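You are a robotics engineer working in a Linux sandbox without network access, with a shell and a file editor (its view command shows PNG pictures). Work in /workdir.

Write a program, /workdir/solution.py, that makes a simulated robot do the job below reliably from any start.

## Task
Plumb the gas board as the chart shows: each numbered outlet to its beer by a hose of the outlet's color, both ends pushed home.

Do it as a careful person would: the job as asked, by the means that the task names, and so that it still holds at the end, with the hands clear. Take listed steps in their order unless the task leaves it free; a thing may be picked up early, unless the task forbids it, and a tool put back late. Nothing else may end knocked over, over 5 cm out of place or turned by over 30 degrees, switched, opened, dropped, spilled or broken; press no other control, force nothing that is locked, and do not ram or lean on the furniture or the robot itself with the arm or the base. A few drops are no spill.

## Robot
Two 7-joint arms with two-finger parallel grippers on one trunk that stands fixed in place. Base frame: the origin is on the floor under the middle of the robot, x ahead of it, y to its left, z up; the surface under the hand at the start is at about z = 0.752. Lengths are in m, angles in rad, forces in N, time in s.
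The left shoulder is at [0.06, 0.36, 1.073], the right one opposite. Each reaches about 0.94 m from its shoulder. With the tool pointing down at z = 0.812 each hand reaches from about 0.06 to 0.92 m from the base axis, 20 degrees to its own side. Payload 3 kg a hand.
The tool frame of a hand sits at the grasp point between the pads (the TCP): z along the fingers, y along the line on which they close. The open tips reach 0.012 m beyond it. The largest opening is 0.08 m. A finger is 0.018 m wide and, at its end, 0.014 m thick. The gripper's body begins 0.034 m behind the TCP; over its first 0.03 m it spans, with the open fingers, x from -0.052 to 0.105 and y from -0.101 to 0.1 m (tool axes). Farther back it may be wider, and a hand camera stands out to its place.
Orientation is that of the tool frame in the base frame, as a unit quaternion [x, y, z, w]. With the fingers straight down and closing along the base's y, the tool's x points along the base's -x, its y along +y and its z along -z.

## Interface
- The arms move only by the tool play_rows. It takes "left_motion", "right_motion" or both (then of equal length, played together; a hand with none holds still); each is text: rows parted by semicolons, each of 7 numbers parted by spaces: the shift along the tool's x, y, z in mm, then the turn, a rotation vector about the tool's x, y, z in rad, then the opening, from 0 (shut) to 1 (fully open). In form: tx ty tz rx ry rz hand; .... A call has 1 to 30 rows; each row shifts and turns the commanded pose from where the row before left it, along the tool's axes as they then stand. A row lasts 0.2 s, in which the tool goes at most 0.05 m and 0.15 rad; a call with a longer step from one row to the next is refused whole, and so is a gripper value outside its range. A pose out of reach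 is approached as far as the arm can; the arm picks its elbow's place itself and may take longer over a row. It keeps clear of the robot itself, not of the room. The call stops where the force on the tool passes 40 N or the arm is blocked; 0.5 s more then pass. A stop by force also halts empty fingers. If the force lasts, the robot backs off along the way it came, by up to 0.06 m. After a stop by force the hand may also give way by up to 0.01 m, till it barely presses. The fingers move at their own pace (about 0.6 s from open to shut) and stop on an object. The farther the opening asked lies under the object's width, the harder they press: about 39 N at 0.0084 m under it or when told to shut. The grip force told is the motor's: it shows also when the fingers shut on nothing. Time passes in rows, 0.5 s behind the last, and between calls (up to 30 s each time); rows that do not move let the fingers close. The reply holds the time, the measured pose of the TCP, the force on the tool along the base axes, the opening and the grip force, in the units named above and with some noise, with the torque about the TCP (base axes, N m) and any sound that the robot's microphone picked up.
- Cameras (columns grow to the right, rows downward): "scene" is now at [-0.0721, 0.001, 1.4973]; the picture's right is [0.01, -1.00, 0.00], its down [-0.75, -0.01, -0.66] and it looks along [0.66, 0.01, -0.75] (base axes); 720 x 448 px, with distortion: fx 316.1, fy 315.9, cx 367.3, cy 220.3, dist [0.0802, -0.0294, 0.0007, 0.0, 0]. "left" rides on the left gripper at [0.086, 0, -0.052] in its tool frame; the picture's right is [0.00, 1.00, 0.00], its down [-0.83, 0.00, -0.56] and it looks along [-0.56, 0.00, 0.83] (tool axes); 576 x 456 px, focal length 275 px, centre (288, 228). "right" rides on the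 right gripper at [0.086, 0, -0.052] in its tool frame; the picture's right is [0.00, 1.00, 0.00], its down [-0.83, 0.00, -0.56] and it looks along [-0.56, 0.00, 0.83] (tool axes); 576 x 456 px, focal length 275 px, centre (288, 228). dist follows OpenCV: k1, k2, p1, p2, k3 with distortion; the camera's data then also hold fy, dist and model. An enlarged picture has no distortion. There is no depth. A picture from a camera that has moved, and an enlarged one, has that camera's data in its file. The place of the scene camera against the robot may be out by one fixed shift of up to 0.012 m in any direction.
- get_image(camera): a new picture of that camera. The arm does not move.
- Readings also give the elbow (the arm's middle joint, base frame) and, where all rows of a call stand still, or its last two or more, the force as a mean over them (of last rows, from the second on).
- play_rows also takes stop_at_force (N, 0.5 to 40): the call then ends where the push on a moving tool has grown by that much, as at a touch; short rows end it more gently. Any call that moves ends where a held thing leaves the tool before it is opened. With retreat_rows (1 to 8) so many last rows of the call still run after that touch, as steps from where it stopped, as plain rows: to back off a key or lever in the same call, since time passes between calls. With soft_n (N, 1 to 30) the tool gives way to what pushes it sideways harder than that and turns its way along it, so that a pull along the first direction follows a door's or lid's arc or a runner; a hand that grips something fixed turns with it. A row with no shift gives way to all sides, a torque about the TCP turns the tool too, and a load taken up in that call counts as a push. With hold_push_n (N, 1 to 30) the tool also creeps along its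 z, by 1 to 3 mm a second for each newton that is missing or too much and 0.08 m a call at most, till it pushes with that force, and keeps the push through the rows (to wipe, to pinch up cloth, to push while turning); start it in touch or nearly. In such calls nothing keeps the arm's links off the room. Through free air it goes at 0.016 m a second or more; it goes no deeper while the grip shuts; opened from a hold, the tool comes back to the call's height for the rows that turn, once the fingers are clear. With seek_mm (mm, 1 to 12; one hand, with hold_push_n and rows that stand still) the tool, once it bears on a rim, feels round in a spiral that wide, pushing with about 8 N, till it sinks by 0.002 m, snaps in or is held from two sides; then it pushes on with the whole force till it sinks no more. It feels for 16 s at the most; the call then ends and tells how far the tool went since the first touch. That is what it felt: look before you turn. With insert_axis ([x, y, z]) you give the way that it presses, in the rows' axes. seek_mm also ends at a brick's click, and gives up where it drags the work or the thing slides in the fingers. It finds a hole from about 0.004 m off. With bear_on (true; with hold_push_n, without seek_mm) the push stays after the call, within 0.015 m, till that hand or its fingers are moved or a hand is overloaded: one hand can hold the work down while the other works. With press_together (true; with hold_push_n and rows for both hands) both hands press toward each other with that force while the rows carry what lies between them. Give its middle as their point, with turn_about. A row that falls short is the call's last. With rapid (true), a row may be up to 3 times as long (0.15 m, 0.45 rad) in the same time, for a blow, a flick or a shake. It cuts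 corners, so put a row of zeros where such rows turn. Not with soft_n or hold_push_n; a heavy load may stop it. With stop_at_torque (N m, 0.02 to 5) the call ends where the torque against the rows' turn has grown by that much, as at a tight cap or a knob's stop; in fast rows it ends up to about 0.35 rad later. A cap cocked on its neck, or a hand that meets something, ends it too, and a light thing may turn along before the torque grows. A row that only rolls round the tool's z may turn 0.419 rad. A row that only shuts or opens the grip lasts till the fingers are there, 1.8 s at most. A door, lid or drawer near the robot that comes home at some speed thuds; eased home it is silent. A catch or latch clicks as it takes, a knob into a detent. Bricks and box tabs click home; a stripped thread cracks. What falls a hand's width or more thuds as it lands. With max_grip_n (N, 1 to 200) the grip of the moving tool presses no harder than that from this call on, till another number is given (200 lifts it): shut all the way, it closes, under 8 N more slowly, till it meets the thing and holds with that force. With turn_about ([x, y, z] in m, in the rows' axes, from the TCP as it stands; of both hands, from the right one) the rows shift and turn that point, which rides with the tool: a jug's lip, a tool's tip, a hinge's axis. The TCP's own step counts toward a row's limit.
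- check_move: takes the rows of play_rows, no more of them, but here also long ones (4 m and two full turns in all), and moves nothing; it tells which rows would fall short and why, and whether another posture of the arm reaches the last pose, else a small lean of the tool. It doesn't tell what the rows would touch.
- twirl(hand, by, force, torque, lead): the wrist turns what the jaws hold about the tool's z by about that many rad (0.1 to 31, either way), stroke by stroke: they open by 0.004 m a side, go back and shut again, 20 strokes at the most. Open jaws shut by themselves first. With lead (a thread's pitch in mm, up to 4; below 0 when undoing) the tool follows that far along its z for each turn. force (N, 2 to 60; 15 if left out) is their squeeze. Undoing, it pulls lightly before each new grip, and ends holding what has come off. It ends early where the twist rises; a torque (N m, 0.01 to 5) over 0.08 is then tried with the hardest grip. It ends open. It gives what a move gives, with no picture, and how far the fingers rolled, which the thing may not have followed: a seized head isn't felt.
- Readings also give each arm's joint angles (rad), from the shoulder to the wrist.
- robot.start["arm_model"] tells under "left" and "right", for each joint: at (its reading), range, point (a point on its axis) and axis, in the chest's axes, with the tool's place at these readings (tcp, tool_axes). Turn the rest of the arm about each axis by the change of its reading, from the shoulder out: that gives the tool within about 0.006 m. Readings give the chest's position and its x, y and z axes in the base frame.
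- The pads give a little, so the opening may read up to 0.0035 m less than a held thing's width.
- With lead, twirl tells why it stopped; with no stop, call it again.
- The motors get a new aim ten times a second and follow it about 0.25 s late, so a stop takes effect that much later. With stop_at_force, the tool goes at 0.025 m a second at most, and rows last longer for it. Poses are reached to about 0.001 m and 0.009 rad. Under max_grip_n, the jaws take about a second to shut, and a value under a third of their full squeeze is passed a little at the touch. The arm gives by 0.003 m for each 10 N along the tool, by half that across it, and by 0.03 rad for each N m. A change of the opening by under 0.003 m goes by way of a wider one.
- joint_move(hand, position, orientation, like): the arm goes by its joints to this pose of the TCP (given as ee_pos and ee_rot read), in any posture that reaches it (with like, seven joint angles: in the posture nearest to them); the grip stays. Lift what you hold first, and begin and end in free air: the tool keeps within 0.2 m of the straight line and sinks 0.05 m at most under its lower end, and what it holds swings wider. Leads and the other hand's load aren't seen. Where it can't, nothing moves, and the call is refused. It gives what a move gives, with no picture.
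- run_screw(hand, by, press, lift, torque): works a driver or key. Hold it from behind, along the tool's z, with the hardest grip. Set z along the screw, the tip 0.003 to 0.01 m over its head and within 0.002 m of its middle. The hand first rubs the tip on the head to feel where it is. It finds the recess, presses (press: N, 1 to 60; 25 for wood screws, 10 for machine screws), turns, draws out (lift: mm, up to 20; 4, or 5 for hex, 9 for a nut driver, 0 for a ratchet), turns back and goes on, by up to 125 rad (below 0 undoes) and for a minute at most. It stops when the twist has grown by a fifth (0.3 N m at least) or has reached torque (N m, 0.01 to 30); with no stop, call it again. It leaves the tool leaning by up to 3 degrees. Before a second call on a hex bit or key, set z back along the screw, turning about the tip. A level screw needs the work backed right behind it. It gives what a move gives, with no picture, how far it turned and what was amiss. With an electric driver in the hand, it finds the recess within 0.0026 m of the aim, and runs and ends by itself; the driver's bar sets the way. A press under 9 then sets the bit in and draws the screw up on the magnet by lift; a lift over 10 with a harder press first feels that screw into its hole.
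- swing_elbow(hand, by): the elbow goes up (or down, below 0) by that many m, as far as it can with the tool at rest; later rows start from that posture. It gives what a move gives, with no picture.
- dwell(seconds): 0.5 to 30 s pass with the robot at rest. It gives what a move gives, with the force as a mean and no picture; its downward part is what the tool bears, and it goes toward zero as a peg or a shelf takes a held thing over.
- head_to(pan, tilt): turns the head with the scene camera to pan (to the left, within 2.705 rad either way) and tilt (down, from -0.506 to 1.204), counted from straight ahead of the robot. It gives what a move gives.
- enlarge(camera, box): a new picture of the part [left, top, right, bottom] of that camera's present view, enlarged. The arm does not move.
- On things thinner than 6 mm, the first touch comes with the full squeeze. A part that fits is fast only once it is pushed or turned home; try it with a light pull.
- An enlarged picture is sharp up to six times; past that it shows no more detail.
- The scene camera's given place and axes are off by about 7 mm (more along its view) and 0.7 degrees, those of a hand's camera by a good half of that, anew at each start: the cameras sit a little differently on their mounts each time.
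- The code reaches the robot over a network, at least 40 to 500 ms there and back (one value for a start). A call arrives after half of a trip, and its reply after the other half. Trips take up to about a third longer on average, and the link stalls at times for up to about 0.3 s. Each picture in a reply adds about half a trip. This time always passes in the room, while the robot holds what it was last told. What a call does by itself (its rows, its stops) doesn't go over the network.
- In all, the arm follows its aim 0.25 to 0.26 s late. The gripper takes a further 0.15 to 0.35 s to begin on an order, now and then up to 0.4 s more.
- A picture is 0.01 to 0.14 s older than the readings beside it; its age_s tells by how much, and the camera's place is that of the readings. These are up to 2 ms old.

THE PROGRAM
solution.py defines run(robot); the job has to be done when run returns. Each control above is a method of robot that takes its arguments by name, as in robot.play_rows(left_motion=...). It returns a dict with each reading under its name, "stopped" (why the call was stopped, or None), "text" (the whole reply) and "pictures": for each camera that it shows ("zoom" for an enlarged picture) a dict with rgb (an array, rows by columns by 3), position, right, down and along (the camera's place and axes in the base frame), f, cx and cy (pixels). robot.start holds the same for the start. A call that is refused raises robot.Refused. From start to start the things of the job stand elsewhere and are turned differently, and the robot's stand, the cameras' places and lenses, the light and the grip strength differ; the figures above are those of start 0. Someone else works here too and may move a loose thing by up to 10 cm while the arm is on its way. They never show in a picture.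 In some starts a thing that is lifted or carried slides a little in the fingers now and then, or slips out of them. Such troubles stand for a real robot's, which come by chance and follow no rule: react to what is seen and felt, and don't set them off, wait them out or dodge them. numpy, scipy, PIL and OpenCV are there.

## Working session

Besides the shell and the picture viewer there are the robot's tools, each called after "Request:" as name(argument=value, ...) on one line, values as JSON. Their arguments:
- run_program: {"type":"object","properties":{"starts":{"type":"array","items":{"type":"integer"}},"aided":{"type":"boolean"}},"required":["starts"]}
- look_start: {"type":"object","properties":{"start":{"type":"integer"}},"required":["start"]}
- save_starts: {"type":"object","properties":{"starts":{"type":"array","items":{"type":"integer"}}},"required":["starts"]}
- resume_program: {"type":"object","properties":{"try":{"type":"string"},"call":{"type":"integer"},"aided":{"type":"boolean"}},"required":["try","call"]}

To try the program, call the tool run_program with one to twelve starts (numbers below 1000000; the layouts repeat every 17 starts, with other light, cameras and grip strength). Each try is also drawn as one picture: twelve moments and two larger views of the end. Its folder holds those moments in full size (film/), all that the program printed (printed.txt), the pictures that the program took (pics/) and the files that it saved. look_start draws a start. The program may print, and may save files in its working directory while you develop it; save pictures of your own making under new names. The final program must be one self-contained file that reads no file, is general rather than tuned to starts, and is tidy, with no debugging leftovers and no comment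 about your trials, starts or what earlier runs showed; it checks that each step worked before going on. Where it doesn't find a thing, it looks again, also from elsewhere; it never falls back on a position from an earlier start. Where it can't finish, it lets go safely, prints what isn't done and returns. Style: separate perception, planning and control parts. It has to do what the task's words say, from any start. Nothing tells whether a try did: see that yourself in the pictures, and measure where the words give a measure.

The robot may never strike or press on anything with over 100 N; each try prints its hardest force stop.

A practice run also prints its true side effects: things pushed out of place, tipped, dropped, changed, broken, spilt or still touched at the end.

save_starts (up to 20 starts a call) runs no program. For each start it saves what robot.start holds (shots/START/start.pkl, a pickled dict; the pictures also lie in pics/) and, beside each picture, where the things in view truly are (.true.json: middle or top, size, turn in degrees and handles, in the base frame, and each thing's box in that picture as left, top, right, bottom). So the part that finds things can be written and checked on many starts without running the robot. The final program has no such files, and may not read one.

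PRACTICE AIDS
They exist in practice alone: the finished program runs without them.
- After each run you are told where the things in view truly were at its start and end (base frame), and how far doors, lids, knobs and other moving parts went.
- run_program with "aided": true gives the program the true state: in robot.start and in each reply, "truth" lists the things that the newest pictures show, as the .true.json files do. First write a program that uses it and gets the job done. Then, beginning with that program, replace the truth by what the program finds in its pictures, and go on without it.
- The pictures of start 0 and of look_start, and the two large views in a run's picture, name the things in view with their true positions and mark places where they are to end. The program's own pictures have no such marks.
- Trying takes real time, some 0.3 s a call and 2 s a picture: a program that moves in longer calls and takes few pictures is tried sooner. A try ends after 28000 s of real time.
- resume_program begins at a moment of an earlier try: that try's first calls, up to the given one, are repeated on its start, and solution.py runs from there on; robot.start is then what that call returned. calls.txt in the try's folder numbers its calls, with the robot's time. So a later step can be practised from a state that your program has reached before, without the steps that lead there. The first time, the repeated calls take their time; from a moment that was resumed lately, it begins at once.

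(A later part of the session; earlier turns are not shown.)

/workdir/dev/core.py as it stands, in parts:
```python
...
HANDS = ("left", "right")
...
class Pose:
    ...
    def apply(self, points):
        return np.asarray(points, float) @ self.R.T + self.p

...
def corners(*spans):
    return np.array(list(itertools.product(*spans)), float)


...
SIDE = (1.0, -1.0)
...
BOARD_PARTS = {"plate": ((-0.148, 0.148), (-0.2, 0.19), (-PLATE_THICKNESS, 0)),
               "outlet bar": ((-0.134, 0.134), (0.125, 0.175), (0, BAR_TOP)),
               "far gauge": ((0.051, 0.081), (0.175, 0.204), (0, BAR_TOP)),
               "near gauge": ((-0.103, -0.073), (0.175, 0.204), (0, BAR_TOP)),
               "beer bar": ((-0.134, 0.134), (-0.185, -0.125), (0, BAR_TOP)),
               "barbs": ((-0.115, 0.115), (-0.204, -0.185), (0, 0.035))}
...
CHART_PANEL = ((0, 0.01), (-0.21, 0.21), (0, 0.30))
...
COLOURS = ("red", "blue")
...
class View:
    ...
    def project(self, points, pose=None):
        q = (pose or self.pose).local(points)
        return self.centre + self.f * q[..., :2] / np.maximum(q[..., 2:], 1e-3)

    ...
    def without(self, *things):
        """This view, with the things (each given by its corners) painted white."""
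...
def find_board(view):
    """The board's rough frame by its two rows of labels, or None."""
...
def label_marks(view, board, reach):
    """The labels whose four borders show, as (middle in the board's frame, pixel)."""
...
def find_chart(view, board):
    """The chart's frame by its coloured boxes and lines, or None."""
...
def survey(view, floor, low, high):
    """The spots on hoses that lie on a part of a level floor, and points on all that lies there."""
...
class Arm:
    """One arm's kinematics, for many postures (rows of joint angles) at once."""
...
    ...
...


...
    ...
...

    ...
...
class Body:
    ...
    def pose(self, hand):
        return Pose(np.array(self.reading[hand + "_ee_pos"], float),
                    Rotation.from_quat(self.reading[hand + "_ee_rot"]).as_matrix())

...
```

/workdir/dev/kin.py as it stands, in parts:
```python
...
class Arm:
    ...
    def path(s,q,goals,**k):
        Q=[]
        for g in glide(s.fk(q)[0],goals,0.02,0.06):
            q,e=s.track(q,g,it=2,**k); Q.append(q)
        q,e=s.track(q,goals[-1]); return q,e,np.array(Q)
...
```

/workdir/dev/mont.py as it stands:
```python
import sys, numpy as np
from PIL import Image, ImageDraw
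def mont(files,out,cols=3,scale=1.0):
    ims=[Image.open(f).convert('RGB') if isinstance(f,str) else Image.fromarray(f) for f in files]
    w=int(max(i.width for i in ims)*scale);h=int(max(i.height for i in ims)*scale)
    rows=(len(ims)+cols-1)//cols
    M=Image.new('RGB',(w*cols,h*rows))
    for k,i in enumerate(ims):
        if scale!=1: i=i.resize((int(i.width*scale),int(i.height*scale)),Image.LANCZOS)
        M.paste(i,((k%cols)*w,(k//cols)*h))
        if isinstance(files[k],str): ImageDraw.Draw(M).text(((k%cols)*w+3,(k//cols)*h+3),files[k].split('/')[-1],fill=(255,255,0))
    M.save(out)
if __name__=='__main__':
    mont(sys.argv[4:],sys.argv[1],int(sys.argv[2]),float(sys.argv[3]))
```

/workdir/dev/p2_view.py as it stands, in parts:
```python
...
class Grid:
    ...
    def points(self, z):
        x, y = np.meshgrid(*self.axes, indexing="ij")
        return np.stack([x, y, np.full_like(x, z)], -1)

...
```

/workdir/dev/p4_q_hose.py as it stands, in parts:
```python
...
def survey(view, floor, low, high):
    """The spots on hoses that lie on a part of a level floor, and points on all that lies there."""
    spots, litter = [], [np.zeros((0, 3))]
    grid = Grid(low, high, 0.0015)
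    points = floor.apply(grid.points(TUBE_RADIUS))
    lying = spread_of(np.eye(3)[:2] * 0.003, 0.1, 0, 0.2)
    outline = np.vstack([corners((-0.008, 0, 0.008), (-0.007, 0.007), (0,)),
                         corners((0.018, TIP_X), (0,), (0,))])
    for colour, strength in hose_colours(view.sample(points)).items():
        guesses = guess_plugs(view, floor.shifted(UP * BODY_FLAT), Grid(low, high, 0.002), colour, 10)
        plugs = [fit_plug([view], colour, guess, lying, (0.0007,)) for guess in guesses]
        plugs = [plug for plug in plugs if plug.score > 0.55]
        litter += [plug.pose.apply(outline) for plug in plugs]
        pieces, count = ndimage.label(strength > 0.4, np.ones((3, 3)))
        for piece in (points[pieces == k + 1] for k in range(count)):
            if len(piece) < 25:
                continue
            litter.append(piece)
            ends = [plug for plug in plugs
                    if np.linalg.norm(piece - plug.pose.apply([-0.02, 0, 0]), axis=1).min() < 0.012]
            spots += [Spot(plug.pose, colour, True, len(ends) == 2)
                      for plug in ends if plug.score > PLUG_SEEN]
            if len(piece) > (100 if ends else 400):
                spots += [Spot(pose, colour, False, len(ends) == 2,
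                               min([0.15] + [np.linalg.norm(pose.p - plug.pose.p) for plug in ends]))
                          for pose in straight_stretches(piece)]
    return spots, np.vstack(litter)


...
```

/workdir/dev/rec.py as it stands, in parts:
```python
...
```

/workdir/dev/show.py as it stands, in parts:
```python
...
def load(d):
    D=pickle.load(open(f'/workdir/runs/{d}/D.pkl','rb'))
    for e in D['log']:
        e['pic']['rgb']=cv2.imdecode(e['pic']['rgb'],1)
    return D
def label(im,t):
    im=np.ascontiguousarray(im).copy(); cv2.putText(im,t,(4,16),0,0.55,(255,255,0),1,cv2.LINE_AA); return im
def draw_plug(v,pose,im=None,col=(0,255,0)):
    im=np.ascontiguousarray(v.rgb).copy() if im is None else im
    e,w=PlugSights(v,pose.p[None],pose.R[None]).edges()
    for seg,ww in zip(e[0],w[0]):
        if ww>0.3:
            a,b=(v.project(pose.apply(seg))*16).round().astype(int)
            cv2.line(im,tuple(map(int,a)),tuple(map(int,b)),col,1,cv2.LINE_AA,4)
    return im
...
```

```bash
    """A spot's pose by close views, or None if the hose isn't there."""
    if not spot.on_plug:
        return fit_tube(views, spot.colour, spot.pose)
    plug = fit_plug(views, spot.colour, spot.pose, spread_of(np.eye(3) * 0.003, 0.3, 0.1, 0.1))
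    return plug.pose if plug.score > PLUG_SEEN else None


def hanging_plugs(views, colour, near, approach):
    """The plugs that hang about a point, seen from two places on the way of an approach."""
    plugs = []
    for depth in (0, -0.05, 0.05):
        plane = frame_along(near + depth * approach, UP, -approach)
        for guess in guess_plugs(views[-1], plane, Grid((-0.1, -0.13), (0.12, 0.13), 0.002), colour, 3):
            ray = unit(guess.p - views[-1].pose.p)
            if guess.R[2, 0] > -0.3 or any(
                    np.linalg.norm(np.cross(ray, plug.pose.p - guess.p)) < 0.008 for plug in plugs):
                continue
            plug = fit_plug(views[-1:], colour, guess,
                            spread_of([ray * 0.02, *np.eye(3) * 0.002], 0.4, 0.3, 0.15), (0.0008,))
            plug = fit_plug(views, colour, plug.pose,
                            spread_of([ray * 0.01, *np.eye(3) * 0.001], 0.4, 0.15, 0.1))
            if plug.score > 0.6:
                plugs.append(plug)
    return plugs


def centred(held):
    """A plug's pose in the tool frame as the jaws leave it: midway between them and along them."""
    flat = np.array([1.0, 0.0, 1.0])
    return frame_along(held.p * flat, unit(held.R[:, 0] * flat), -UP)


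def held_plug(view, tool, colour, expected):
    """The pose of the plug between the fingers, in the tool frame; None if none shows there."""
    best = None
    for reach in (1, 2.5):
        spread = spread_of(np.diag([0.002 * reach, 0.0003, 0.002 * reach]) @ tool.R.T, 0.4, 0.08 * reach, 0.01)
        plug = fit_plug([view], colour, tool @ expected, spread, (0.0006, 0.0002))
        best = plug if best is None or plug.score > best.score else best
        if best.score > 0.75:
            break
    return centred(tool.inverse() @ best.pose) if best.score > 0.52 else None
E
cat > dev/p6_plan.py <<'E'


# ----------------------------------------------------------------------------------------------
# Planning: grasps and ways
# ----------------------------------------------------------------------------------------------

PARKED = {hand: tool_down([0.36, side * 0.55, 1.05], 0) for hand, side in zip(HANDS, SIDE)}
PARKED_POSTURE = (-0.2, -0.63, -0.3, 2.7, -0.2, 1.06, -0.37)     # the elbow is out of the head's view
IDEAL_HOLD = frame_along(ALONG * 0.002, ALONG, -UP)              # the plug in the tool frame


def other(hand):
    return HANDS[1 - HANDS.index(hand)]


def side_of(hand):
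    return SIDE[HANDS.index(hand)]


def looking_at(target, distance, heading, pitch=0.0, roll=0.0):
    """The tool pose from which the hand camera has the target in the middle of its picture."""
    tool = tool_down(np.zeros(3), heading, pitch, roll)
    return tool.shifted(target - (tool @ CAMERA).apply(UP * distance))


def fit_for_pushing(held):
    """Whether a plug so held (in the tool frame) can be pushed home with the hand clear."""
    return (held is not None and -0.0035 < held.p[0] < 0.009 and -0.008 < held.p[2] < 0.0135
            and np.radians(-10) < np.arcsin(held.R[2, 0]) < np.radians(30))


@dataclass
class Grasp:
    spot: Spot
    hand: str
    heading: float                   # of the tool against the spot
    pitch: float

    @property
    def opening(self):
        return 0.030 if self.spot.on_plug else 0.018

    def tool(self, place):
        """The tool's pose for the spot at this place: the tips just clear of what it lies on."""
        tips = FINGER_TIP * np.cos(self.pitch) + FINGER_HALF_WIDTH * abs(np.sin(self.pitch))
        rise = tips + (0.0015 - BODY_FLAT if self.spot.on_plug else 0.0003 - TUBE_RADIUS)
        return frame_along(place.p, place.R[:, 0], UP) @ tool_down([-0.002, 0, rise], self.heading, self.pitch)


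class Planner:
    """Chooses the hands' poses, given the board, the chart and the arms."""

    def __init__(self, arms, board, chart):
        self.arms, self.board, self.chart = arms, board, chart
        self.table = board.shifted(-UP * PLATE_THICKNESS)
        self.fixtures = [(board, box) for box in BOARD_PARTS.values()] + [(chart, CHART_PANEL)]

    def clearance(self, tool, opening):
        """The least distance between the hand and the fixtures; none or less where they meet."""
        (x0, x1), (y0, y1), (z0, z1) = PALM
        points = [corners(np.linspace(x0, x1, 17), np.linspace(y0, y1, 21), (z1, z1 - 0.03, z1 - 0.08, z0))]
        for z, flare in ((FINGER_TIP - 0.002, 0), (0, 0), (-0.012, 0.002), (-0.024, 0.01)):
            half = opening / 2 + FINGER_THICKNESS + flare
            points.append(corners((-FINGER_HALF_WIDTH, FINGER_HALF_WIDTH), np.linspace(-half, half, 7), (z,)))
        points = tool.apply(np.vstack(points))
        return min(np.linalg.norm(local - np.clip(local, *np.transpose(box)), axis=1).min()
                   for local, box in ((frame.local(points), box) for frame, box in self.fixtures))

    @staticmethod
    def finger_room(grasp, litter):
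        """The least distance between the fingers' footprints and whatever else lies there."""
        x, y, _ = abs(grasp.spot.pose.local(litter) + [0.002, 0, 0]).T
        beside = np.hypot(np.maximum(x - FINGER_HALF_WIDTH, 0),
                          np.maximum(y - grasp.opening / 2 - FINGER_THICKNESS, 0))
        own = y < (0.011 if grasp.spot.on_plug else 0.006 + 0.2 * x)
        return beside[~own].min(initial=0.02)

    def picking_way(self, grasp):
        """High above, two places to look from, the grasp, and up till the hose hangs free."""
        tool = grasp.tool(grasp.spot.pose)
        high = Pose(np.array([min(tool.p[0], 0.68), tool.p[1], self.table.p[2] + 0.35]), tool.R)
        aside = tool.R[:, 1] * np.copysign(0.07, tool.R[:, 1] @ (self.board.p - 0.3 * ALONG - tool.p))
        return [high, tool.shifted(UP * 0.11 + aside), tool.shifted(UP * 0.045), tool,
                tool.shifted(UP * 0.1), high]

    def choose_grasp(self, spots, litter, postures, failed):
        """The best grasp with room and in reach: uncovered hoses first, and plugs before tubes."""
        def merit(grasp):
            spot = grasp.spot
            tried = sum(np.linalg.norm(spot.pose.p - place) < 0.02 for place in failed)
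            return (2 * spot.uncovered + 1.5 * spot.on_plug - 2 * tried - 8 * spot.from_end - spot.pose.p[0]
                    + 100 * min(self.finger_room(grasp, litter), 0.008) - 0.5 * abs(grasp.pitch - 0.2))

        grasps = [Grasp(spot, HANDS[int(self.board.local(spot.pose.p)[1] < 0)], heading, pitch)
                  for spot in spots for heading in ((np.pi,) if spot.on_plug else (0, np.pi))
                  for pitch in (0.2, 0.0, 0.38)]
        grasps = [grasp for grasp in grasps if self.finger_room(grasp, litter) > 0.002
                  and (grasp.spot.on_plug or grasp.spot.from_end > 0.035)]
        for grasp in sorted(grasps, key=merit, reverse=True):
            way = self.picking_way(grasp)
            if (all(self.clearance(pose, grasp.opening) > 0.002 for pose in way[1:4])
                    and self.arms[grasp.hand].best_posture(way, postures[grasp.hand])[1] > 0.25):
                return grasp
        return None

    def showing(self, hand, held):
        """Where a hand holds the hose up for the other, and about where the free plug then hangs."""
        top = self.board.nudged([-0.08, side_of(hand) * 0.05, 0.44], UP * np.pi)
        if held is None:
            return top @ IDEAL_HOLD.inverse(), top.p - UP * 0.18
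        return top @ held.inverse(), top.apply([-0.068, 0, -0.185])

    def approach(self, hand):
        """The direction in which a hand comes up to a hanging plug."""
        return -side_of(hand) * self.board.R[:, 1]

    def facing_way(self, hand, near):
        """Above and aside of a hanging plug, two places to look from, and at the plug."""
        way = self.approach(hand)
        tool = frame_along(near, -UP, way)
        return [tool_down(near - 0.26 * way + 0.06 * UP, heading_of(way), -0.8),
                *(tool.shifted(-0.16 * way + x * self.board.R[:, 0]) for x in (-0.045, 0.045)), tool]

    def mouth(self, bar, socket):
        """The frame of a plug whose tip is at a socket's mouth."""
        return self.board.nudged([SOCKET_X[socket], SIDE[bar] * (SOCKET_Y - TIP_X), SOCKET_Z],
                                 UP * SIDE[bar] * np.pi / 2)

    def entry(self, hand, line, held):
        """The mouth's frame for a hand's plug, rolled toward the robot as far as room and reach ask."""
        bar = HANDS.index(hand)
        mouth = self.mouth(bar, line.sockets[bar])

        def merit(roll):
            tool = mouth.nudged(rotvec=-ALONG * SIDE[bar] * roll) @ held.inverse()
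            way = [tool.shifted(UP * 0.15), tool]
            ease = self.arms[hand].best_posture(way, np.array(PARKED_POSTURE))[1]
            return min(self.clearance(tool, 0.02) / 0.008, ease / 0.7, 1) - 0.3 * roll

        return mouth.nudged(rotvec=-ALONG * SIDE[bar] * max((0, 0.09, 0.17, 0.25), key=merit))

    @staticmethod
    def hovering(entry):
        """The frames of a plug well above, and just above, its place in front of the mouth."""
        return [entry.nudged(-ALONG * 0.012).shifted(UP * height) for height in (0.185, 0.06, 0.025)]

    def waiting(self, hand, first_entry):
        """The frames of the second plug while the first comes down: across from it, leaning off."""
        frame = Pose(first_entry.p, self.board.R).nudged([0, side_of(hand) * 0.2, 0], UP * side_of(hand) * np.pi / 2)
        return [frame.shifted(UP * height).nudged(rotvec=ACROSS * 0.44) for height in (0.185, 0.12, 0.105)]
E
cat > dev/p7_ctl.py <<'E'


# ----------------------------------------------------------------------------------------------
# Control: arms, grippers and cameras
# ----------------------------------------------------------------------------------------------

def as_rows(poses, opening):
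    """The rows that lead from the first pose through the others."""
    rows = [[*(1000 * a.local(b.p)), *turn_between(a, b), opening / 0.08] for a, b in zip(poses, poses[1:])]
    return ";".join(" ".join(f"{v:.5f}" for v in row) for row in rows)


class Body:
    """The arms and cameras. Every move starts from the measured pose, so errors don't add up."""

    def __init__(self, robot):
        self.robot = robot
        self.reading = robot.start
        self.arms = {hand: Arm(robot.start, hand) for hand in HANDS}
        self.grip = {hand: 0.08 for hand in HANDS}
        self.mount_error = {}
        self.overview = None

    def call(self, control, **arguments):
        try:
            return getattr(self.robot, control)(**arguments)
        except self.robot.Refused as refusal:
            raise Setback(f"the robot refused {control}: {refusal}") from refusal

    def pose(self, hand):
        return Pose(np.array(self.reading[hand + "_ee_pos"], float),
                    Rotation.from_quat(self.reading[hand + "_ee_rot"]).as_matrix())

    def posture(self, hand):
        return np.array(self.reading[hand + "_joint angles"], float)

    def opening(self, hand):
        return self.reading[hand + "_opening"]

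    def force(self, hand):
        return np.array(self.reading.get(hand + "_mean force", self.reading[hand + "_contact_force"]))

    def look(self, camera, box=None):
        if box is None:
            picture = self.call("get_image", camera=camera)["pictures"][camera]
        else:
            picture = self.call("enlarge", camera=camera, box=[int(v) for v in box])["pictures"]["zoom"]
        return View(picture, self.mount_error.get(camera))

    def turn_head(self, pan, tilt):
        self.reading = self.call("head_to", pan=pan, tilt=tilt)
        self.overview = self.look("scene")

    def look_closely(self, points):
        """The scene camera's picture, enlarged to hold the points."""
        pixels = np.clip(self.overview.project(points), 0, self.overview.rgb.shape[1::-1])
        return self.look("scene", [*pixels.min(0), *pixels.max(0)])

    def play(self, paths, **options):
        """Run row poses, the first being where each hand is. True if all got to their last."""
        for first in range(0, max(map(len, paths.values())) - 1, 30):
            rows = {hand + "_motion": as_rows(path[first:first + 31], self.grip[hand])
                    for hand, path in paths.items()}
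            self.reading = self.call("play_rows", **rows, **options)
            if self.reading["stopped"] or "out of reach" in self.reading["text"]:
                return False
        return True

    def try_move(self, goals, rest=0, stride=0.045, **options):
        """Take each hand through its list of poses, then rest for so many rows."""
        paths = glide([[self.pose(hand), *poses] for hand, poses in goals.items()], stride)
        return self.play({hand: [self.pose(hand), *path, *path[-1:] * rest]
                          for hand, path in zip(goals, paths)}, **options)

    def move(self, goals, **options):
        if not self.try_move(goals, **options):
            raise Setback(f"a move of the {' and '.join(goals)} hand was cut short")

    def settle(self, hand, goal):
        """Go to a pose near by, to a fraction of a millimetre."""
        for _ in range(3):
            self.move({hand: [goal]})
            shift, angle = gap(self.pose(hand), goal)
            if shift < 0.0006 and angle < 0.015:
                break

    def step(self, hand, shift, **options):
        return self.try_move({hand: [self.pose(hand).shifted(shift)]}, **options)

    def hold_still(self, hand, rows=1, **options):
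        self.play({hand: [self.pose(hand)] * (rows + 1)}, **options)

    def set_grip(self, hand, opening):
        self.grip[hand] = opening
        self.hold_still(hand)

    def swing(self, hand, goal, posture):
        """Go to a pose by the joints, through free air."""
        self.reading = self.call("joint_move", hand=hand, position=goal.p.tolist(),
                                 orientation=Rotation.from_matrix(goal.R).as_quat().tolist(),
                                 like=[float(q) for q in posture])
        if self.reading["stopped"]:
            raise Setback(f"a swing of the {hand} arm was cut short")

    def set_out(self, hand, way):
        """Go to the first pose of a way, in a posture from which the rest of it is easy."""
        arm, now = self.arms[hand], self.posture(hand)
        posture, ease = arm.best_posture(way, now)
        if arm.follow(now[None], [self.pose(hand), *way])[0][0] > min(ease - 0.1, 0.7):
            self.move({hand: way[:1]})
        else:
            self.swing(hand, way[0], posture)

    def park(self, hand):
        pose = self.pose(hand)
        if pose.p[2] < 1.0:
            self.try_move({hand: [pose.shifted([min(0, 0.7 - pose.p[0]), 0, 1.03 - pose.p[2]])]})
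        if gap(pose, PARKED[hand])[0] > 0.02 or abs(self.posture(hand) - PARKED_POSTURE).max() > 0.4:
            try:
                self.swing(hand, PARKED[hand], PARKED_POSTURE)
            except Setback:
                self.move({hand: [PARKED[hand]]})

    def relax(self, hand):
        """Give way until the hand bears next to nothing."""
        for _ in range(3):
            self.hold_still(hand, 2)
            if np.linalg.norm(self.force(hand)) < 3:
                break
            self.step(hand, self.force(hand) / 3500)

    def push_home(self, hand, axis, travel):
        """Push the held plug along an axis till it latches. True if it then stands a light pull."""
        self.step(hand, axis * (travel + 0.006), stride=0.002, stop_at_force=16)
        if "snap" not in str(self.reading.get("heard")):
            self.hold_still(hand, 2, hold_push_n=25, seek_mm=4,
                            insert_axis=(axis @ self.pose(hand).R).tolist())
        self.relax(hand)
        before, bearing = self.pose(hand).p, self.force(hand)
        self.step(hand, -axis * 0.003, rest=3)
        fast = (before - self.pose(hand).p) @ axis < 0.0015 and (self.force(hand) - bearing) @ axis > 3
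        self.step(hand, axis * 0.003)
        return fast
E
cat > dev/p8_job.py <<'E'


# ----------------------------------------------------------------------------------------------
# The job
# ----------------------------------------------------------------------------------------------

class Job:
    """Does one step at a time, chosen by what the hands hold and which plugs are home."""

    SETBACKS_PER_HOSE = 12

    def __init__(self, robot):
        self.body = Body(robot)
        self.plan = None
        self.lines = []
        self.line = None             # the line being made
        self.held = {}               # by hand: the plug in the tool frame, or None for any other hold
        self.failed = []             # places where picking failed

    def run(self):
        try:
            self.get_bearings()
            setbacks = 0
            while self.open_lines() and setbacks < self.SETBACKS_PER_HOSE:
                left_to_do = len(self.open_lines())
                try:
                    self.next_step()
                except Setback as setback:
                    print("Setback:", setback)
                    setbacks += 1
                if len(self.open_lines()) < left_to_do:
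                    setbacks = 0
        except Setback as setback:
            print("Can't go on:", setback)
        self.finish()

    def open_lines(self):
        return [line for line in self.lines if len(line.seated) < 2]

    # Getting to know the board

    def get_bearings(self):
        """Find the board and the chart, calibrate the cameras, and read the chart."""
        body = self.body
        body.move({hand: [PARKED[hand]] for hand in HANDS})
        for pan, tilt in ((0, 0.75), (0.2, 0.9), (-0.2, 0.9), (0, 0.6)):
            for hand in HANDS:
                body.park(hand)
            body.turn_head(pan, tilt)
            try:
                board = self.locate_board()
                view = body.look_closely(board.apply(corners((0.2,), (-0.36, 0.36), (-0.02, 0.38))))
                chart = find_chart(view, board)
                self.lines = chart and read_chart(view, chart, self.look_at_board(board), board) or []
                if not self.lines:
                    raise Setback("the chart can't be read")
                self.plan = Planner(body.arms, board, chart)
                return
            except Setback as setback:
                print("Setback:", setback)
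        raise Setback("the board and its chart weren't made out")

    def look_at_board(self, board):
        return self.body.look_closely(board.apply(corners((-0.16, 0.16), (-0.2, 0.2), (0.05,))))

    def locate_board(self):
        """The board's frame, from views of all three cameras; their mount errors come with it."""
        body = self.body
        body.mount_error = {}
        board = find_board(body.look("scene", (120, 60, 600, 360)))
        if board is None:
            raise Setback("the board isn't in view")
        rough, views = {"scene": board}, {"scene": [self.look_at_board(board)]}
        for hand, side in zip(HANDS, SIDE):
            body.move({hand: [looking_at(board.apply([0.06, side * 0.05, BAR_TOP]), 0.36, -side * 0.2)]}, rest=1)
            views[hand] = [body.look(hand)]
            board = rough[hand] = find_board(views[hand][0]) or board
            for y, distance, heading, pitch, roll in ((0.15, 0.20, 0.96, 0.14, 0), (0.12, 0.26, -1.22, 0.26, 0),
                                                      (0.15, 0.20, -1.4, 0.09, -0.44)):
                pose = looking_at(board.apply([0, side * y, BAR_TOP]), distance, side * heading, pitch, side * roll)
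                body.move({hand: [pose]}, rest=1)
                views[hand].append(body.look(hand))
            body.park(hand)
        board, errors, agreeing = calibrate(views, rough)
        if agreeing["scene"] < 8 or min(agreeing[hand] for hand in HANDS) < 14:
            raise Setback("the cameras don't agree on the board's place")
        body.mount_error = errors
        body.overview = body.look("scene")
        return board

    # One hose

    def next_step(self):
        for hand in [hand for hand in self.held if self.body.opening(hand) < 0.002]:
            print(f"The hose slipped out of the {hand} hand.")
            del self.held[hand]
        hands = sorted(self.held, key=lambda hand: -self.body.pose(hand).p[2])
        unfit = [hand for hand in hands if not fit_for_pushing(self.held[hand])]
        if not hands:
            self.fetch_hose()
        elif self.line.seated:
            self.plug_in_second(hands[0])
        elif len(hands) == 1:
            self.take_free_plug(other(hands[0]))
        elif unfit:
            self.let_end_hang(unfit[0])
        else:
            self.plug_in_first(hands[0])

    def check_holds(self):
        if any(self.body.opening(hand) < 0.002 for hand in self.held):
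            raise Setback("a hand has lost its hold")

    def measure_hold(self, hand):
        """See how the plug sits between the fingers."""
        if self.held[hand] is not None:
            view = self.body.look(hand, (188, 270, 388, 430))
            self.held[hand] = held_plug(view, self.body.pose(hand), self.line.colour, self.held[hand])

    def find_grasp(self):
        """Look over the table beside the board for a hose that is still needed."""
        body, plan = self.body, self.plan
        for hand in HANDS:
            body.park(hand)
        printed = [plan.chart.apply(corners(*CHART_PANEL)), plan.board.apply(corners(*BOARD_PARTS["outlet bar"]))]
        colours = {line.colour for line in self.open_lines()}
        found = []
        for side in SIDE:
            view = body.look_closely(plan.table.apply(corners((-0.24, 0.28), (side * 0.18, side * 0.52), (0,))))
            ys = sorted((side * 0.15, side * 0.62))
            found.append(survey(view.without(*printed), plan.table, (-0.26, ys[0]), (0.32, ys[1])))
        spots = [spot for spots, _ in found for spot in spots if spot.colour in colours]
        litter = np.vstack([litter for _, litter in found])
        grasp = plan.choose_grasp(spots, litter, {hand: body.posture(hand) for hand in HANDS}, self.failed)
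        if grasp is None:
            raise Setback("no hose that is needed lies where it can be taken")
        return grasp

    def fetch_hose(self):
        """Take a hose from the table and lift it till it hangs free."""
        body, grasp = self.body, self.find_grasp()
        hand, spot, way = grasp.hand, grasp.spot, self.plan.picking_way(grasp)
        body.grip[hand] = grasp.opening
        body.set_out(hand, way)
        views = []
        for pose in way[1:3]:
            body.move({hand: [pose]}, rest=1)
            views.append(body.look(hand))
        self.failed.append(spot.pose.p)
        place = refit_spot(views, spot)
        if place is None or gap(place, spot.pose)[0] > 0.008:
            raise Setback("the hose isn't where it was seen")
        lowest = self.plan.table.p[2] + (BODY_FLAT if spot.on_plug else TUBE_RADIUS)
        if place.p[2] < lowest + 0.0015:
            place = Pose(np.append(place.p[:2], lowest), turn(UP * heading_of(place.R[:, 0])))
        tool = grasp.tool(place)
        body.settle(hand, tool.shifted(UP * 0.022))
        if not body.try_move({hand: [tool.shifted(UP * 0.004)]}, stride=0.003, stop_at_force=5):
            raise Setback("the fingers met something on their way down")
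        body.try_move({hand: [tool]}, stride=0.001, stop_at_force=4)
        body.set_grip(hand, 0)
        if not 0.002 < body.opening(hand) < 0.02:
            body.set_grip(hand, grasp.opening)
            raise Setback("the fingers didn't close on the hose")
        self.failed.pop()
        self.line = next(line for line in self.open_lines() if line.colour == spot.colour)
        on_plug = spot.on_plug and body.opening(hand) > 0.012
        self.held[hand] = centred(body.pose(hand).inverse() @ place) if on_plug else None
        body.move({hand: way[4:]}, stride=0.025)

    def take_free_plug(self, hand):
        """Hold the hose up with the other hand, and take the plug that hangs down with this one."""
        body, plan, holder, colour = self.body, self.plan, other(hand), self.line.colour
        self.measure_hold(holder)
        if gap(body.pose(hand), PARKED[hand])[0] > 0.02:
            body.step(hand, -0.12 * body.pose(hand).R[:, 2])
        hold = self.held[holder] if fit_for_pushing(self.held[holder]) else None
        showing, near = plan.showing(holder, hold)
        entry = plan.entry(holder, self.line, hold or IDEAL_HOLD)
        body.set_out(holder, [showing, *(frame @ (hold or IDEAL_HOLD).inverse()
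                                         for frame in plan.hovering(entry) + [entry])])
        self.check_holds()

        way = plan.facing_way(hand, near)
        onward = plan.waiting(hand, entry) + plan.hovering(plan.entry(hand, self.line, IDEAL_HOLD))[1:]
        body.grip[hand] = 0.06
        body.set_out(hand, way + [frame @ IDEAL_HOLD.inverse() for frame in onward])
        views = []
        for pose in way[1:3]:
            body.move({hand: [pose]}, rest=1)
            views.append(body.look(hand))
        self.check_holds()
        plugs = hanging_plugs(views, colour, near, plan.approach(hand))
        if not plugs:
            raise Setback("no plug is seen to hang from the hose")

        def tool_at(plug):
            return frame_along(plug.pose.p, plug.pose.R[:, 0], plan.approach(hand)).nudged(-IDEAL_HOLD.p)

        plug = min(plugs, key=lambda plug: plug.pose.p[2])
        body.grip[hand] = 0.04
        body.move({hand: [tool_at(plug).nudged(-UP * back) for back in (0.09, 0.045)]}, rest=1)
        plug = fit_plug([views[-1], body.look(hand)], colour, plug.pose, spread_of(np.eye(3) * 0.002, 0.3, 0.1, 0.1))
        if plug.score < 0.6:
            raise Setback("the hanging plug has moved")
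        body.settle(hand, tool_at(plug))
        body.set_grip(hand, 0)
        self.held[hand] = IDEAL_HOLD
        self.measure_hold(hand)
        if holder in self.held and body.opening(holder) > 0.002 and not fit_for_pushing(self.held[hand]):
            del self.held[hand]
            body.set_grip(hand, 0.04)
            raise Setback("the hanging plug wasn't taken well")
        self.measure_hold(holder)

    def let_end_hang(self, hand):
        """Give up a hand's poor hold, well aside of the other hand, so that it can take hold anew."""
        body = self.body
        here, there = body.pose(hand), body.pose(other(hand))
        reach = 0.85 * np.linalg.norm(here.p - there.p)
        if here.p[2] > there.p[2] + 0.09:
            aside = there.p + reach * (0.5 * UP - 0.87 * self.plan.approach(hand))
            body.move({hand: [Pose(aside, here.R)]})
        del self.held[hand]
        body.set_grip(hand, 0.06)
        body.step(hand, 0.06 * UP - 0.08 * self.plan.approach(hand))
        body.park(hand)

    def plug_in_first(self, hand):
        """Bring both plugs down to the board, and push this hand's home."""
        plan, second = self.plan, other(hand)
        entry = plan.entry(hand, self.line, self.held[hand])
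        self.body.move({hand: [frame @ self.held[hand].inverse() for frame in plan.hovering(entry)],
                        second: [frame @ self.held[second].inverse() for frame in plan.waiting(second, entry)]})
        self.check_holds()
        self.measure_hold(second)
        if not fit_for_pushing(self.held[second]):
            raise Setback("the second plug has slid in the fingers")
        self.plug_in(hand, entry)

    def plug_in_second(self, hand):
        entry = self.plan.entry(hand, self.line, self.held[hand])
        self.body.move({hand: [frame @ self.held[hand].inverse() for frame in self.plan.hovering(entry)[1:]]})
        self.plug_in(hand, entry)

    def plug_in(self, hand, entry):
        """From just above the mouth: push the plug home, try it with a pull, and let go."""
        body = self.body
        self.check_holds()
        self.measure_hold(hand)
        if not fit_for_pushing(self.held[hand]):
            raise Setback("the plug has slid in the fingers")
        grip, axis = self.held[hand].inverse(), entry.R[:, 0]
        body.move({hand: [entry.nudged(-ALONG * 0.008) @ grip]}, stride=0.01)
        body.settle(hand, entry.nudged(-ALONG * 0.004) @ grip)
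        self.check_holds()
        if not body.push_home(hand, axis, 0.004 + SOCKET_DEPTH):
            body.step(hand, -axis * 0.025, stride=0.004, stop_at_force=12)
            raise Setback("the plug didn't latch")
        self.line.seated.add(HANDS.index(hand))
        del self.held[hand]
        body.set_grip(hand, 0.027)
        clear = body.pose(hand).nudged(-UP * 0.035)
        body.move({hand: [clear, clear.shifted([-0.05, side_of(hand) * 0.08, 0.16])]})
        body.park(hand)

    # The end

    def finish(self):
        for hand in HANDS:
            self.body.set_grip(hand, 0.04)
            self.body.park(hand)
        self.look_at_board(self.plan.board)
        for line in self.open_lines():
            print(f"Not done: outlet {line.number} has {len(line.seated)} of its two plugs home.")
        if self.lines and not self.open_lines():
            print("All lines are plumbed as the chart shows.")


def run(robot):
    Job(robot).run()
E
cat > dev/rec.py <<'E'


# ---- development recorder (not part of the final program) ----
import pickle as _pickle, sys as _sys, time as _time, builtins as _b
np.set_printoptions(precision=4, suppress=True, linewidth=220)
_LOG = None
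def _log(*a):
    _b.print(*a, file=_LOG, flush=True)
def print(*a):
    _b.print(*a); _log("##", *a)
def _where():
    f, names = _sys._getframe(2), []
    while f:
        if f.f_code.co_name not in ("run", "call", "play", "try_move", "next_step", "_run", "w", "f") and f.f_globals is globals():
            names.append(f.f_code.co_name)
        f = f.f_back
    return "/".join(names[::-1])
class _Rec:
    def __init__(s, r): s.r = r; s.start = r.start; s.Refused = r.Refused; s.log = []; s.last = r.start; s.truth = None
    def __getattr__(s, n):
        def f(**k):
            tag = _where()
            try: r = getattr(s.r, n)(**k)
            except s.Refused as e:
                _log("   REFUSED", tag, n, e); raise
            s.n = s.__dict__.get("n", 0) + 1
            if n in ("get_image", "enlarge"):
                p = dict(list(r["pictures"].values())[0]); p["rgb"] = cv2.imencode(".jpg", np.ascontiguousarray(p["rgb"][..., ::-1]), [1, 97, cv2.IMWRITE_JPEG_SAMPLING_FACTOR, cv2.IMWRITE_JPEG_SAMPLING_FACTOR_444])[1]
                s.log.append(dict(tag=tag, camera=k["camera"], pic=p, truth=r.get("truth"), call=s.n, reading={a: b for a, b in s.last.items() if a[:4] in ("left", "righ", "cloc")})); s.truth = r.get("truth")
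                _log(f"{s.n:4d}         {tag} picture {len(s.log) - 1} {k['camera']}")
            elif "clock" in r:
                s.last = r; t = f"{s.n:4d} [{r['clock']:5.1f}] {tag}"
                for h in HANDS:
                    if h + "_motion" in k or k.get("hand") == h:
                        t += f" | {h[0]} {np.round(r[h + '_ee_pos'], 3)} F{np.round(r.get(h + '_mean force', r[h + '_contact_force']), 1)} q{np.round(r[h + '_joint angles'], 1)}"
                t += f" op {r['left_opening'] * 1000:.1f} {r['right_opening'] * 1000:.1f} {r.get('heard', '')}"
                if r.get("stopped"): t += " STOP " + r["stopped"][:100]
                t += "".join(" REACH " + l[:160] for l in r["text"].split("\n") if "reach" in l or "short" in l)
                _log(t)
            return r
        return f
def _spy(name, show):
    g = globals()[name]
    def w(*a, **k):
        t = _time.time(); r = g(*a, **k); _log(f"       {name} {_time.time() - t:.1f}s", show(r, *a)); return r
    globals()[name] = w
def _err(p):
    T = [t for t in (_REC.truth or []) if "plug" in t["name"]]
    if not T: return ""
    c = p.apply([0.0025, 0, 0]); t = min(T, key=lambda t: np.linalg.norm(c - t["centre"]))
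    return f"err {np.round(1000 * (c - t['centre']), 1)} tilt {np.degrees(np.arccos(-p.R[2, 0])):.0f}/{t['tilt']}"
_spy("calibrate", lambda r, *a: (r[0].p, r[2]))
_spy("find_chart", lambda r, *a: r and (r.p, heading_of(r.R[:, 1]) - np.pi / 2))
_spy("read_chart", lambda r, *a: r and [(tuple(map(int, l.sockets)), l.colour) for l in r])
_spy("survey", lambda r, *a: ([(s.colour[0], np.round(s.pose.p[:2], 3).tolist(), int(s.uncovered)) for s in r[0] if s.on_plug], len(r[0])))
_spy("refit_spot", lambda r, v, s: (s.on_plug, r and (r.p - s.pose.p, r.R[:, 0], _err(r))))
_spy("hanging_plugs", lambda r, v, c, n, a: [(round(p.score, 2), p.pose.p - n, p.pose.R[:, 0], _err(p.pose)) for p in r])
_spy("held_plug", lambda r, v, t, c, e: r and (np.round(r.p * 1000, 1), round(float(np.degrees(np.arcsin(r.R[2, 0]))), 1), "was", np.round(e.p * 1000, 1), _err(t @ r)))
_run = run
def run(robot):
    global _LOG, _REC
    _LOG = open("log.txt", "w"); _REC = _Rec(robot); job = Job(_REC); t = _time.time()
    try: job.run()
    finally:
        _log("real time", _time.time() - t); pl = job.plan
        _pickle.dump(dict(log=_REC.log, err=job.body.mount_error, board=pl and (pl.board.p, pl.board.R), chart=pl and (pl.chart.p, pl.chart.R)), open("D.pkl", "wb"))
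E
cat > dev/build.sh <<'E'
#!/bin/bash
cd /workdir; cat $(LC_ALL=C ls dev/p[0-9]_*.py) > dev/core.py
if [ "$1" = final ]; then cp dev/core.py solution.py; else cat dev/core.py dev/rec.py > solution.py; fi
E
bash dev/build.sh; LC_ALL=C ls dev/p[0-9]_*.py; python3 -c "import solution"; wc -l dev/core.py
```

```text
dev/p0_head.py
dev/p1_dims.py
dev/p2_view.py
dev/p3_chart.py
dev/p4_plug.py
dev/p4_q_hose.py
dev/p5_arm.py
dev/p6_plan.py
dev/p7_ctl.py
dev/p8_job.py
1397 dev/core.py
```

```bash
cd /workdir; cat > tmp/s.py <<'E'
import sys,time,pickle; sys.path.insert(0,'/workdir/dev')
from show import *
import core,__main__
__main__.View=View
np.set_printoptions(precision=3,suppress=True,linewidth=200)
S=pickle.load(open('/workdir/shots/0/start.pkl','rb')); A={h:Arm(S,h) for h in HANDS}
ims=[]
for r in ['006_start8','006_start16','006_start0']:
    D=pickle.load(open(f'runs/{r}/D.pkl','rb'))
    b0=D['board']; 
    # scene-only calibration stand-in: use the board as the scene camera has it
    board=find_board(D['scene'])
    for reach in (0.02,0.005):
        M=label_marks(D['labels'] if 0 else D['scene'],board,reach)
    chart=find_chart(D['chart'],board); print(r,board.p,chart and chart.p)
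    plan=Planner(A,board,chart)
    printed=[chart.apply(corners(*CHART_PANEL)), board.apply(corners(*BOARD_PARTS["outlet bar"]))]
    for side,k in zip(SIDE,('s_left','s_right')):
        v=D[k]; ys=sorted((side*.15,side*.62)); t=time.time()
        spots,litter=survey(v.without(*printed),plan.table,(-.26,ys[0]),(.32,ys[1])); t1=time.time()
        im=np.ascontiguousarray(v.without(*printed).rgb)
        for s in spots:
            a,b=v.project(s.pose.apply([[-.004,0,0],[.004,0,0]])).astype(int)
            if s.on_plug: im=draw_plug(v,s.pose,im,(0,255,0) if s.uncovered else (255,255,0))
            else: cv2.line(im,tuple(map(int,a)),tuple(map(int,b)),(0,255,0) if s.uncovered else (255,255,0),1)
        for n,c in enumerate(COLOURS):
            g=plan.choose_grasp([s for s in spots if s.colour==c],litter,{h:np.array(PARKED_POSTURE) for h in HANDS},[])
            print(' ',k,c,'%.1f %.1f'%(t1-t,time.time()-t1),g and (g.spot.on_plug,g.spot.uncovered,g.spot.pose.p,g.heading,g.pitch,plan.finger_room(g,litter)))
            if g:
                T=g.tool(g.spot.pose)
                for sg in (1,-1):
                    q=v.project(T.apply([[x,sg*y,.012] for x,y in ((-.009,g.opening/2),(.009,g.opening/2),(.009,g.opening/2+.014),(-.009,g.opening/2+.014))])).astype(np.int32)
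                    cv2.polylines(im,[q],True,(0,255,255),2)
        ims.append(im)
mont(ims,'tmp/m.png',2,1.15)
E
python3 tmp/s.py
```

```text
006_start8 [ 0.616 -0.157  0.752] [ 0.838 -0.13   0.74 ]
  s_left red 0.8 0.1 (True, True, array([0.702, 0.146, 0.748]), 3.141592653589793, 0.2, np.float64(0.02))
  s_left blue 0.8 0.3 (True, False, array([0.579, 0.123, 0.748]), 3.141592653589793, 0.2, np.float64(0.02))
  s_right red 0.9 0.1 (True, True, array([ 0.731, -0.445,  0.748]), 3.141592653589793, 0.2, np.float64(0.02))
  s_right blue 0.9 0.2 (True, True, array([ 0.493, -0.498,  0.748]), 3.141592653589793, 0.2, np.float64(0.013796565797487446))
006_start16 [ 0.655 -0.07   0.752] [0.867 0.061 0.74 ]
  s_left red 0.8 0.2 (True, True, array([0.496, 0.21 , 0.748]), 3.141592653589793, 0.2, np.float64(0.02))
  s_left blue 0.8 0.3 (True, False, array([0.624, 0.255, 0.748]), 3.141592653589793, 0.2, np.float64(0.02))
  s_right red 0.8 0.1 (True, True, array([ 0.756, -0.357,  0.748]), 3.141592653589793, 0.2, np.float64(0.0075223689515470805))
  s_right blue 0.8 0.2 (True, False, array([ 0.493, -0.369,  0.748]), 3.141592653589793, 0.2, np.float64(0.009917361218278482))
006_start0 [ 0.625 -0.037  0.752] [0.883 0.08  0.74 ]
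  s_left red 0.9 0.2 (True, True, array([0.479, 0.252, 0.748]), 3.141592653589793, 0.2, np.float64(0.02))
  s_left blue 0.9 0.3 (True, True, array([0.607, 0.279, 0.748]), 3.141592653589793, 0.2, np.float64(0.02))
  s_right red 1.0 0.2 (True, True, array([ 0.6  , -0.354,  0.748]), 3.141592653589793, 0.2, np.float64(0.011511137770936214))
  s_right blue 1.0 0.3 (True, True, array([ 0.489, -0.317,  0.748]), 3.141592653589793, 0.2, np.float64(0.02))
```

View /workdir/tmp/m.png

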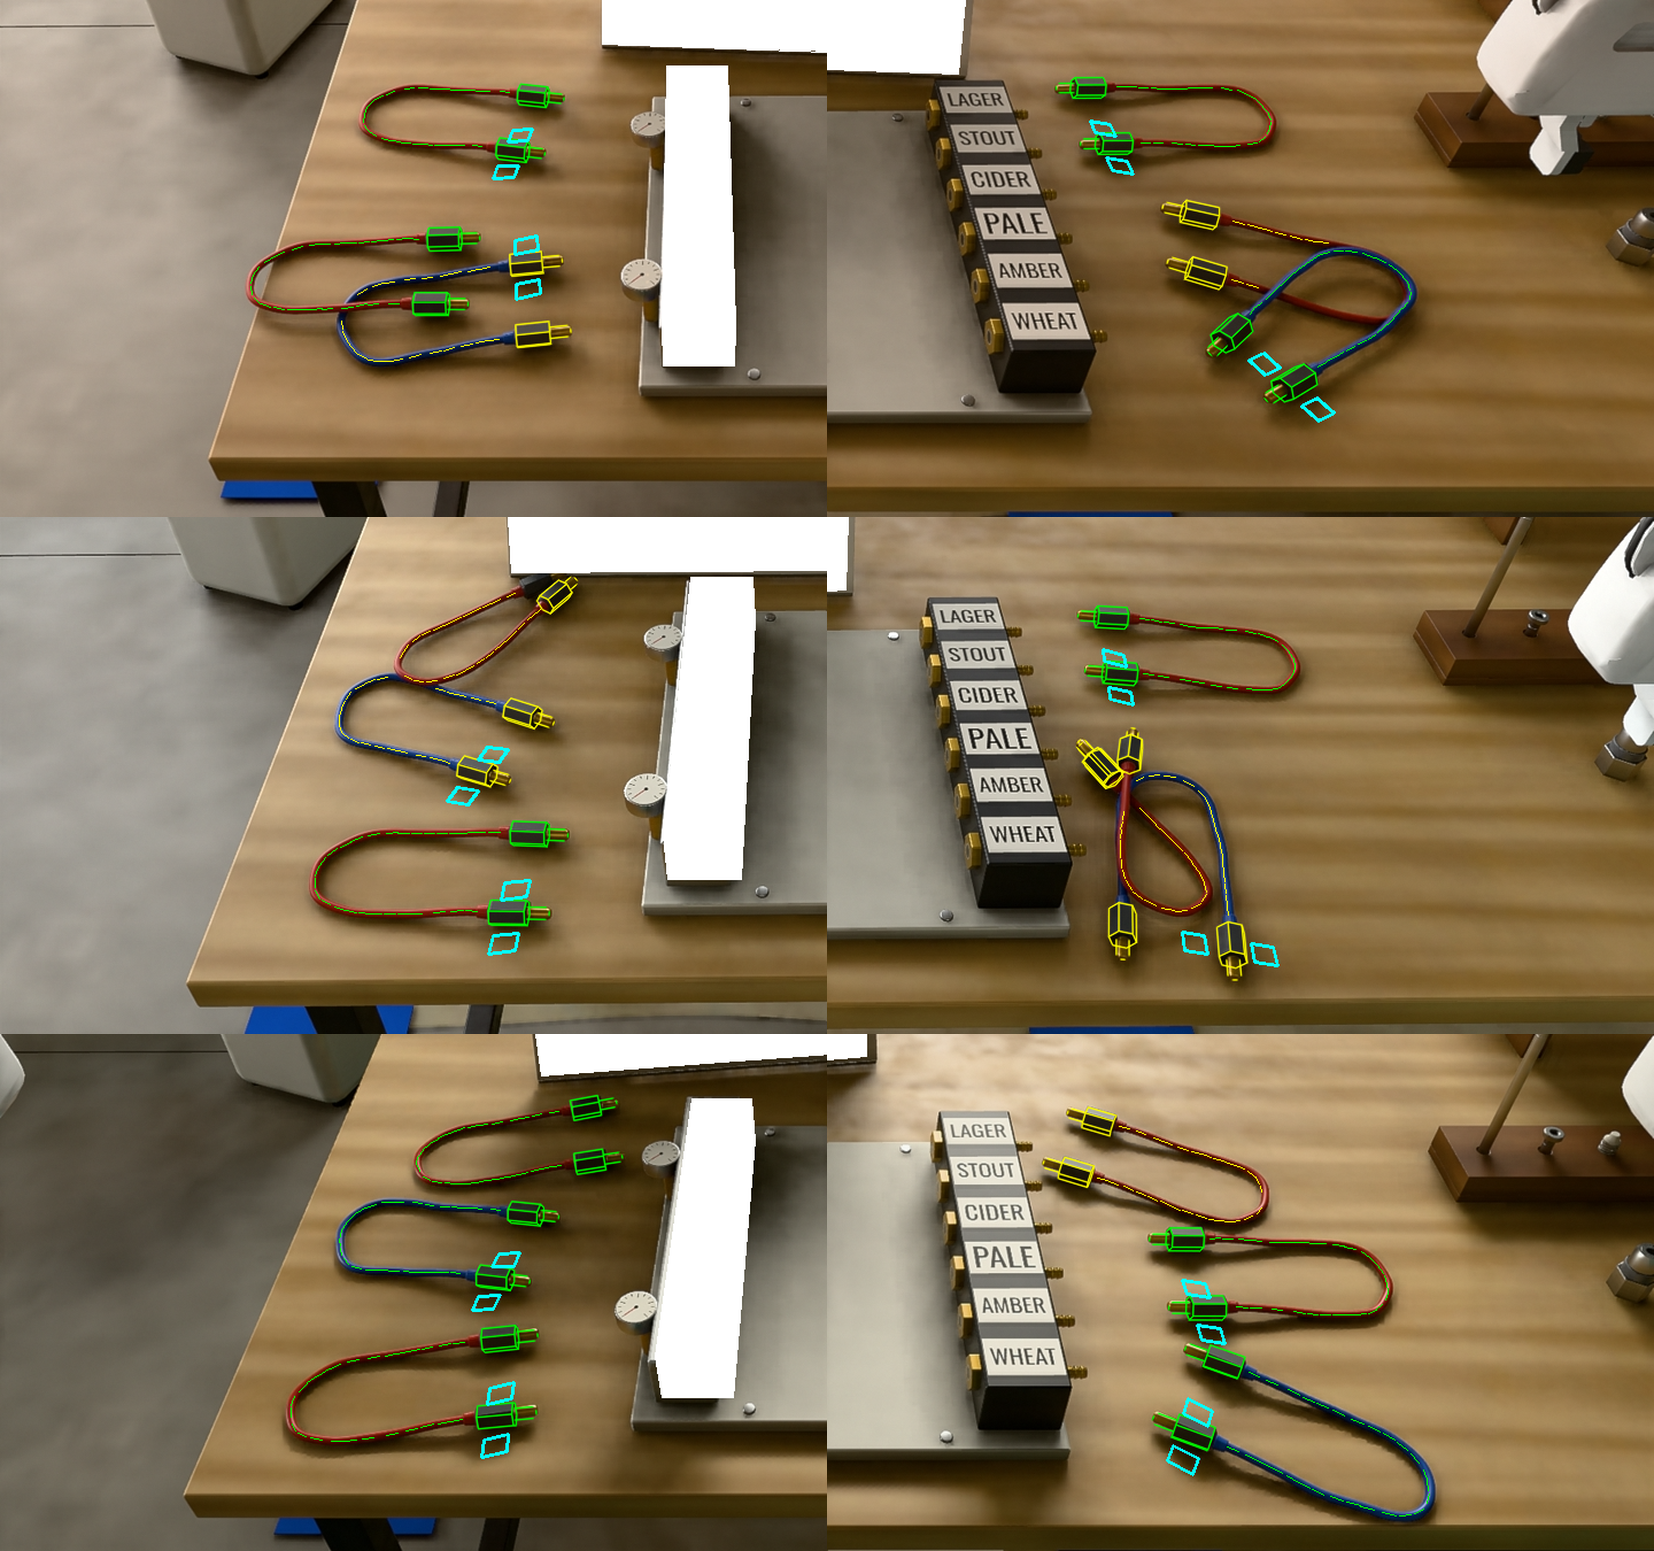

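```bash
cd /workdir; python3 - <<'E'
p='/workdir/dev/p4_q_hose.py'; s=open(p).read()
s=s.replace('''        pieces, count = ndimage.label(strength > 0.4, np.ones((3, 3)))
        for piece in (points[pieces == k + 1] for k in range(count)):''','''        pieces, count = ndimage.label(ndimage.binary_dilation(strength > 0.4), np.ones((3, 3)))
        for piece in (points[(pieces == k + 1) & (strength > 0.4)] for k in range(count)):''')
open(p,'w').write(s)
E
bash dev/build.sh
```

```text
(no output)
```

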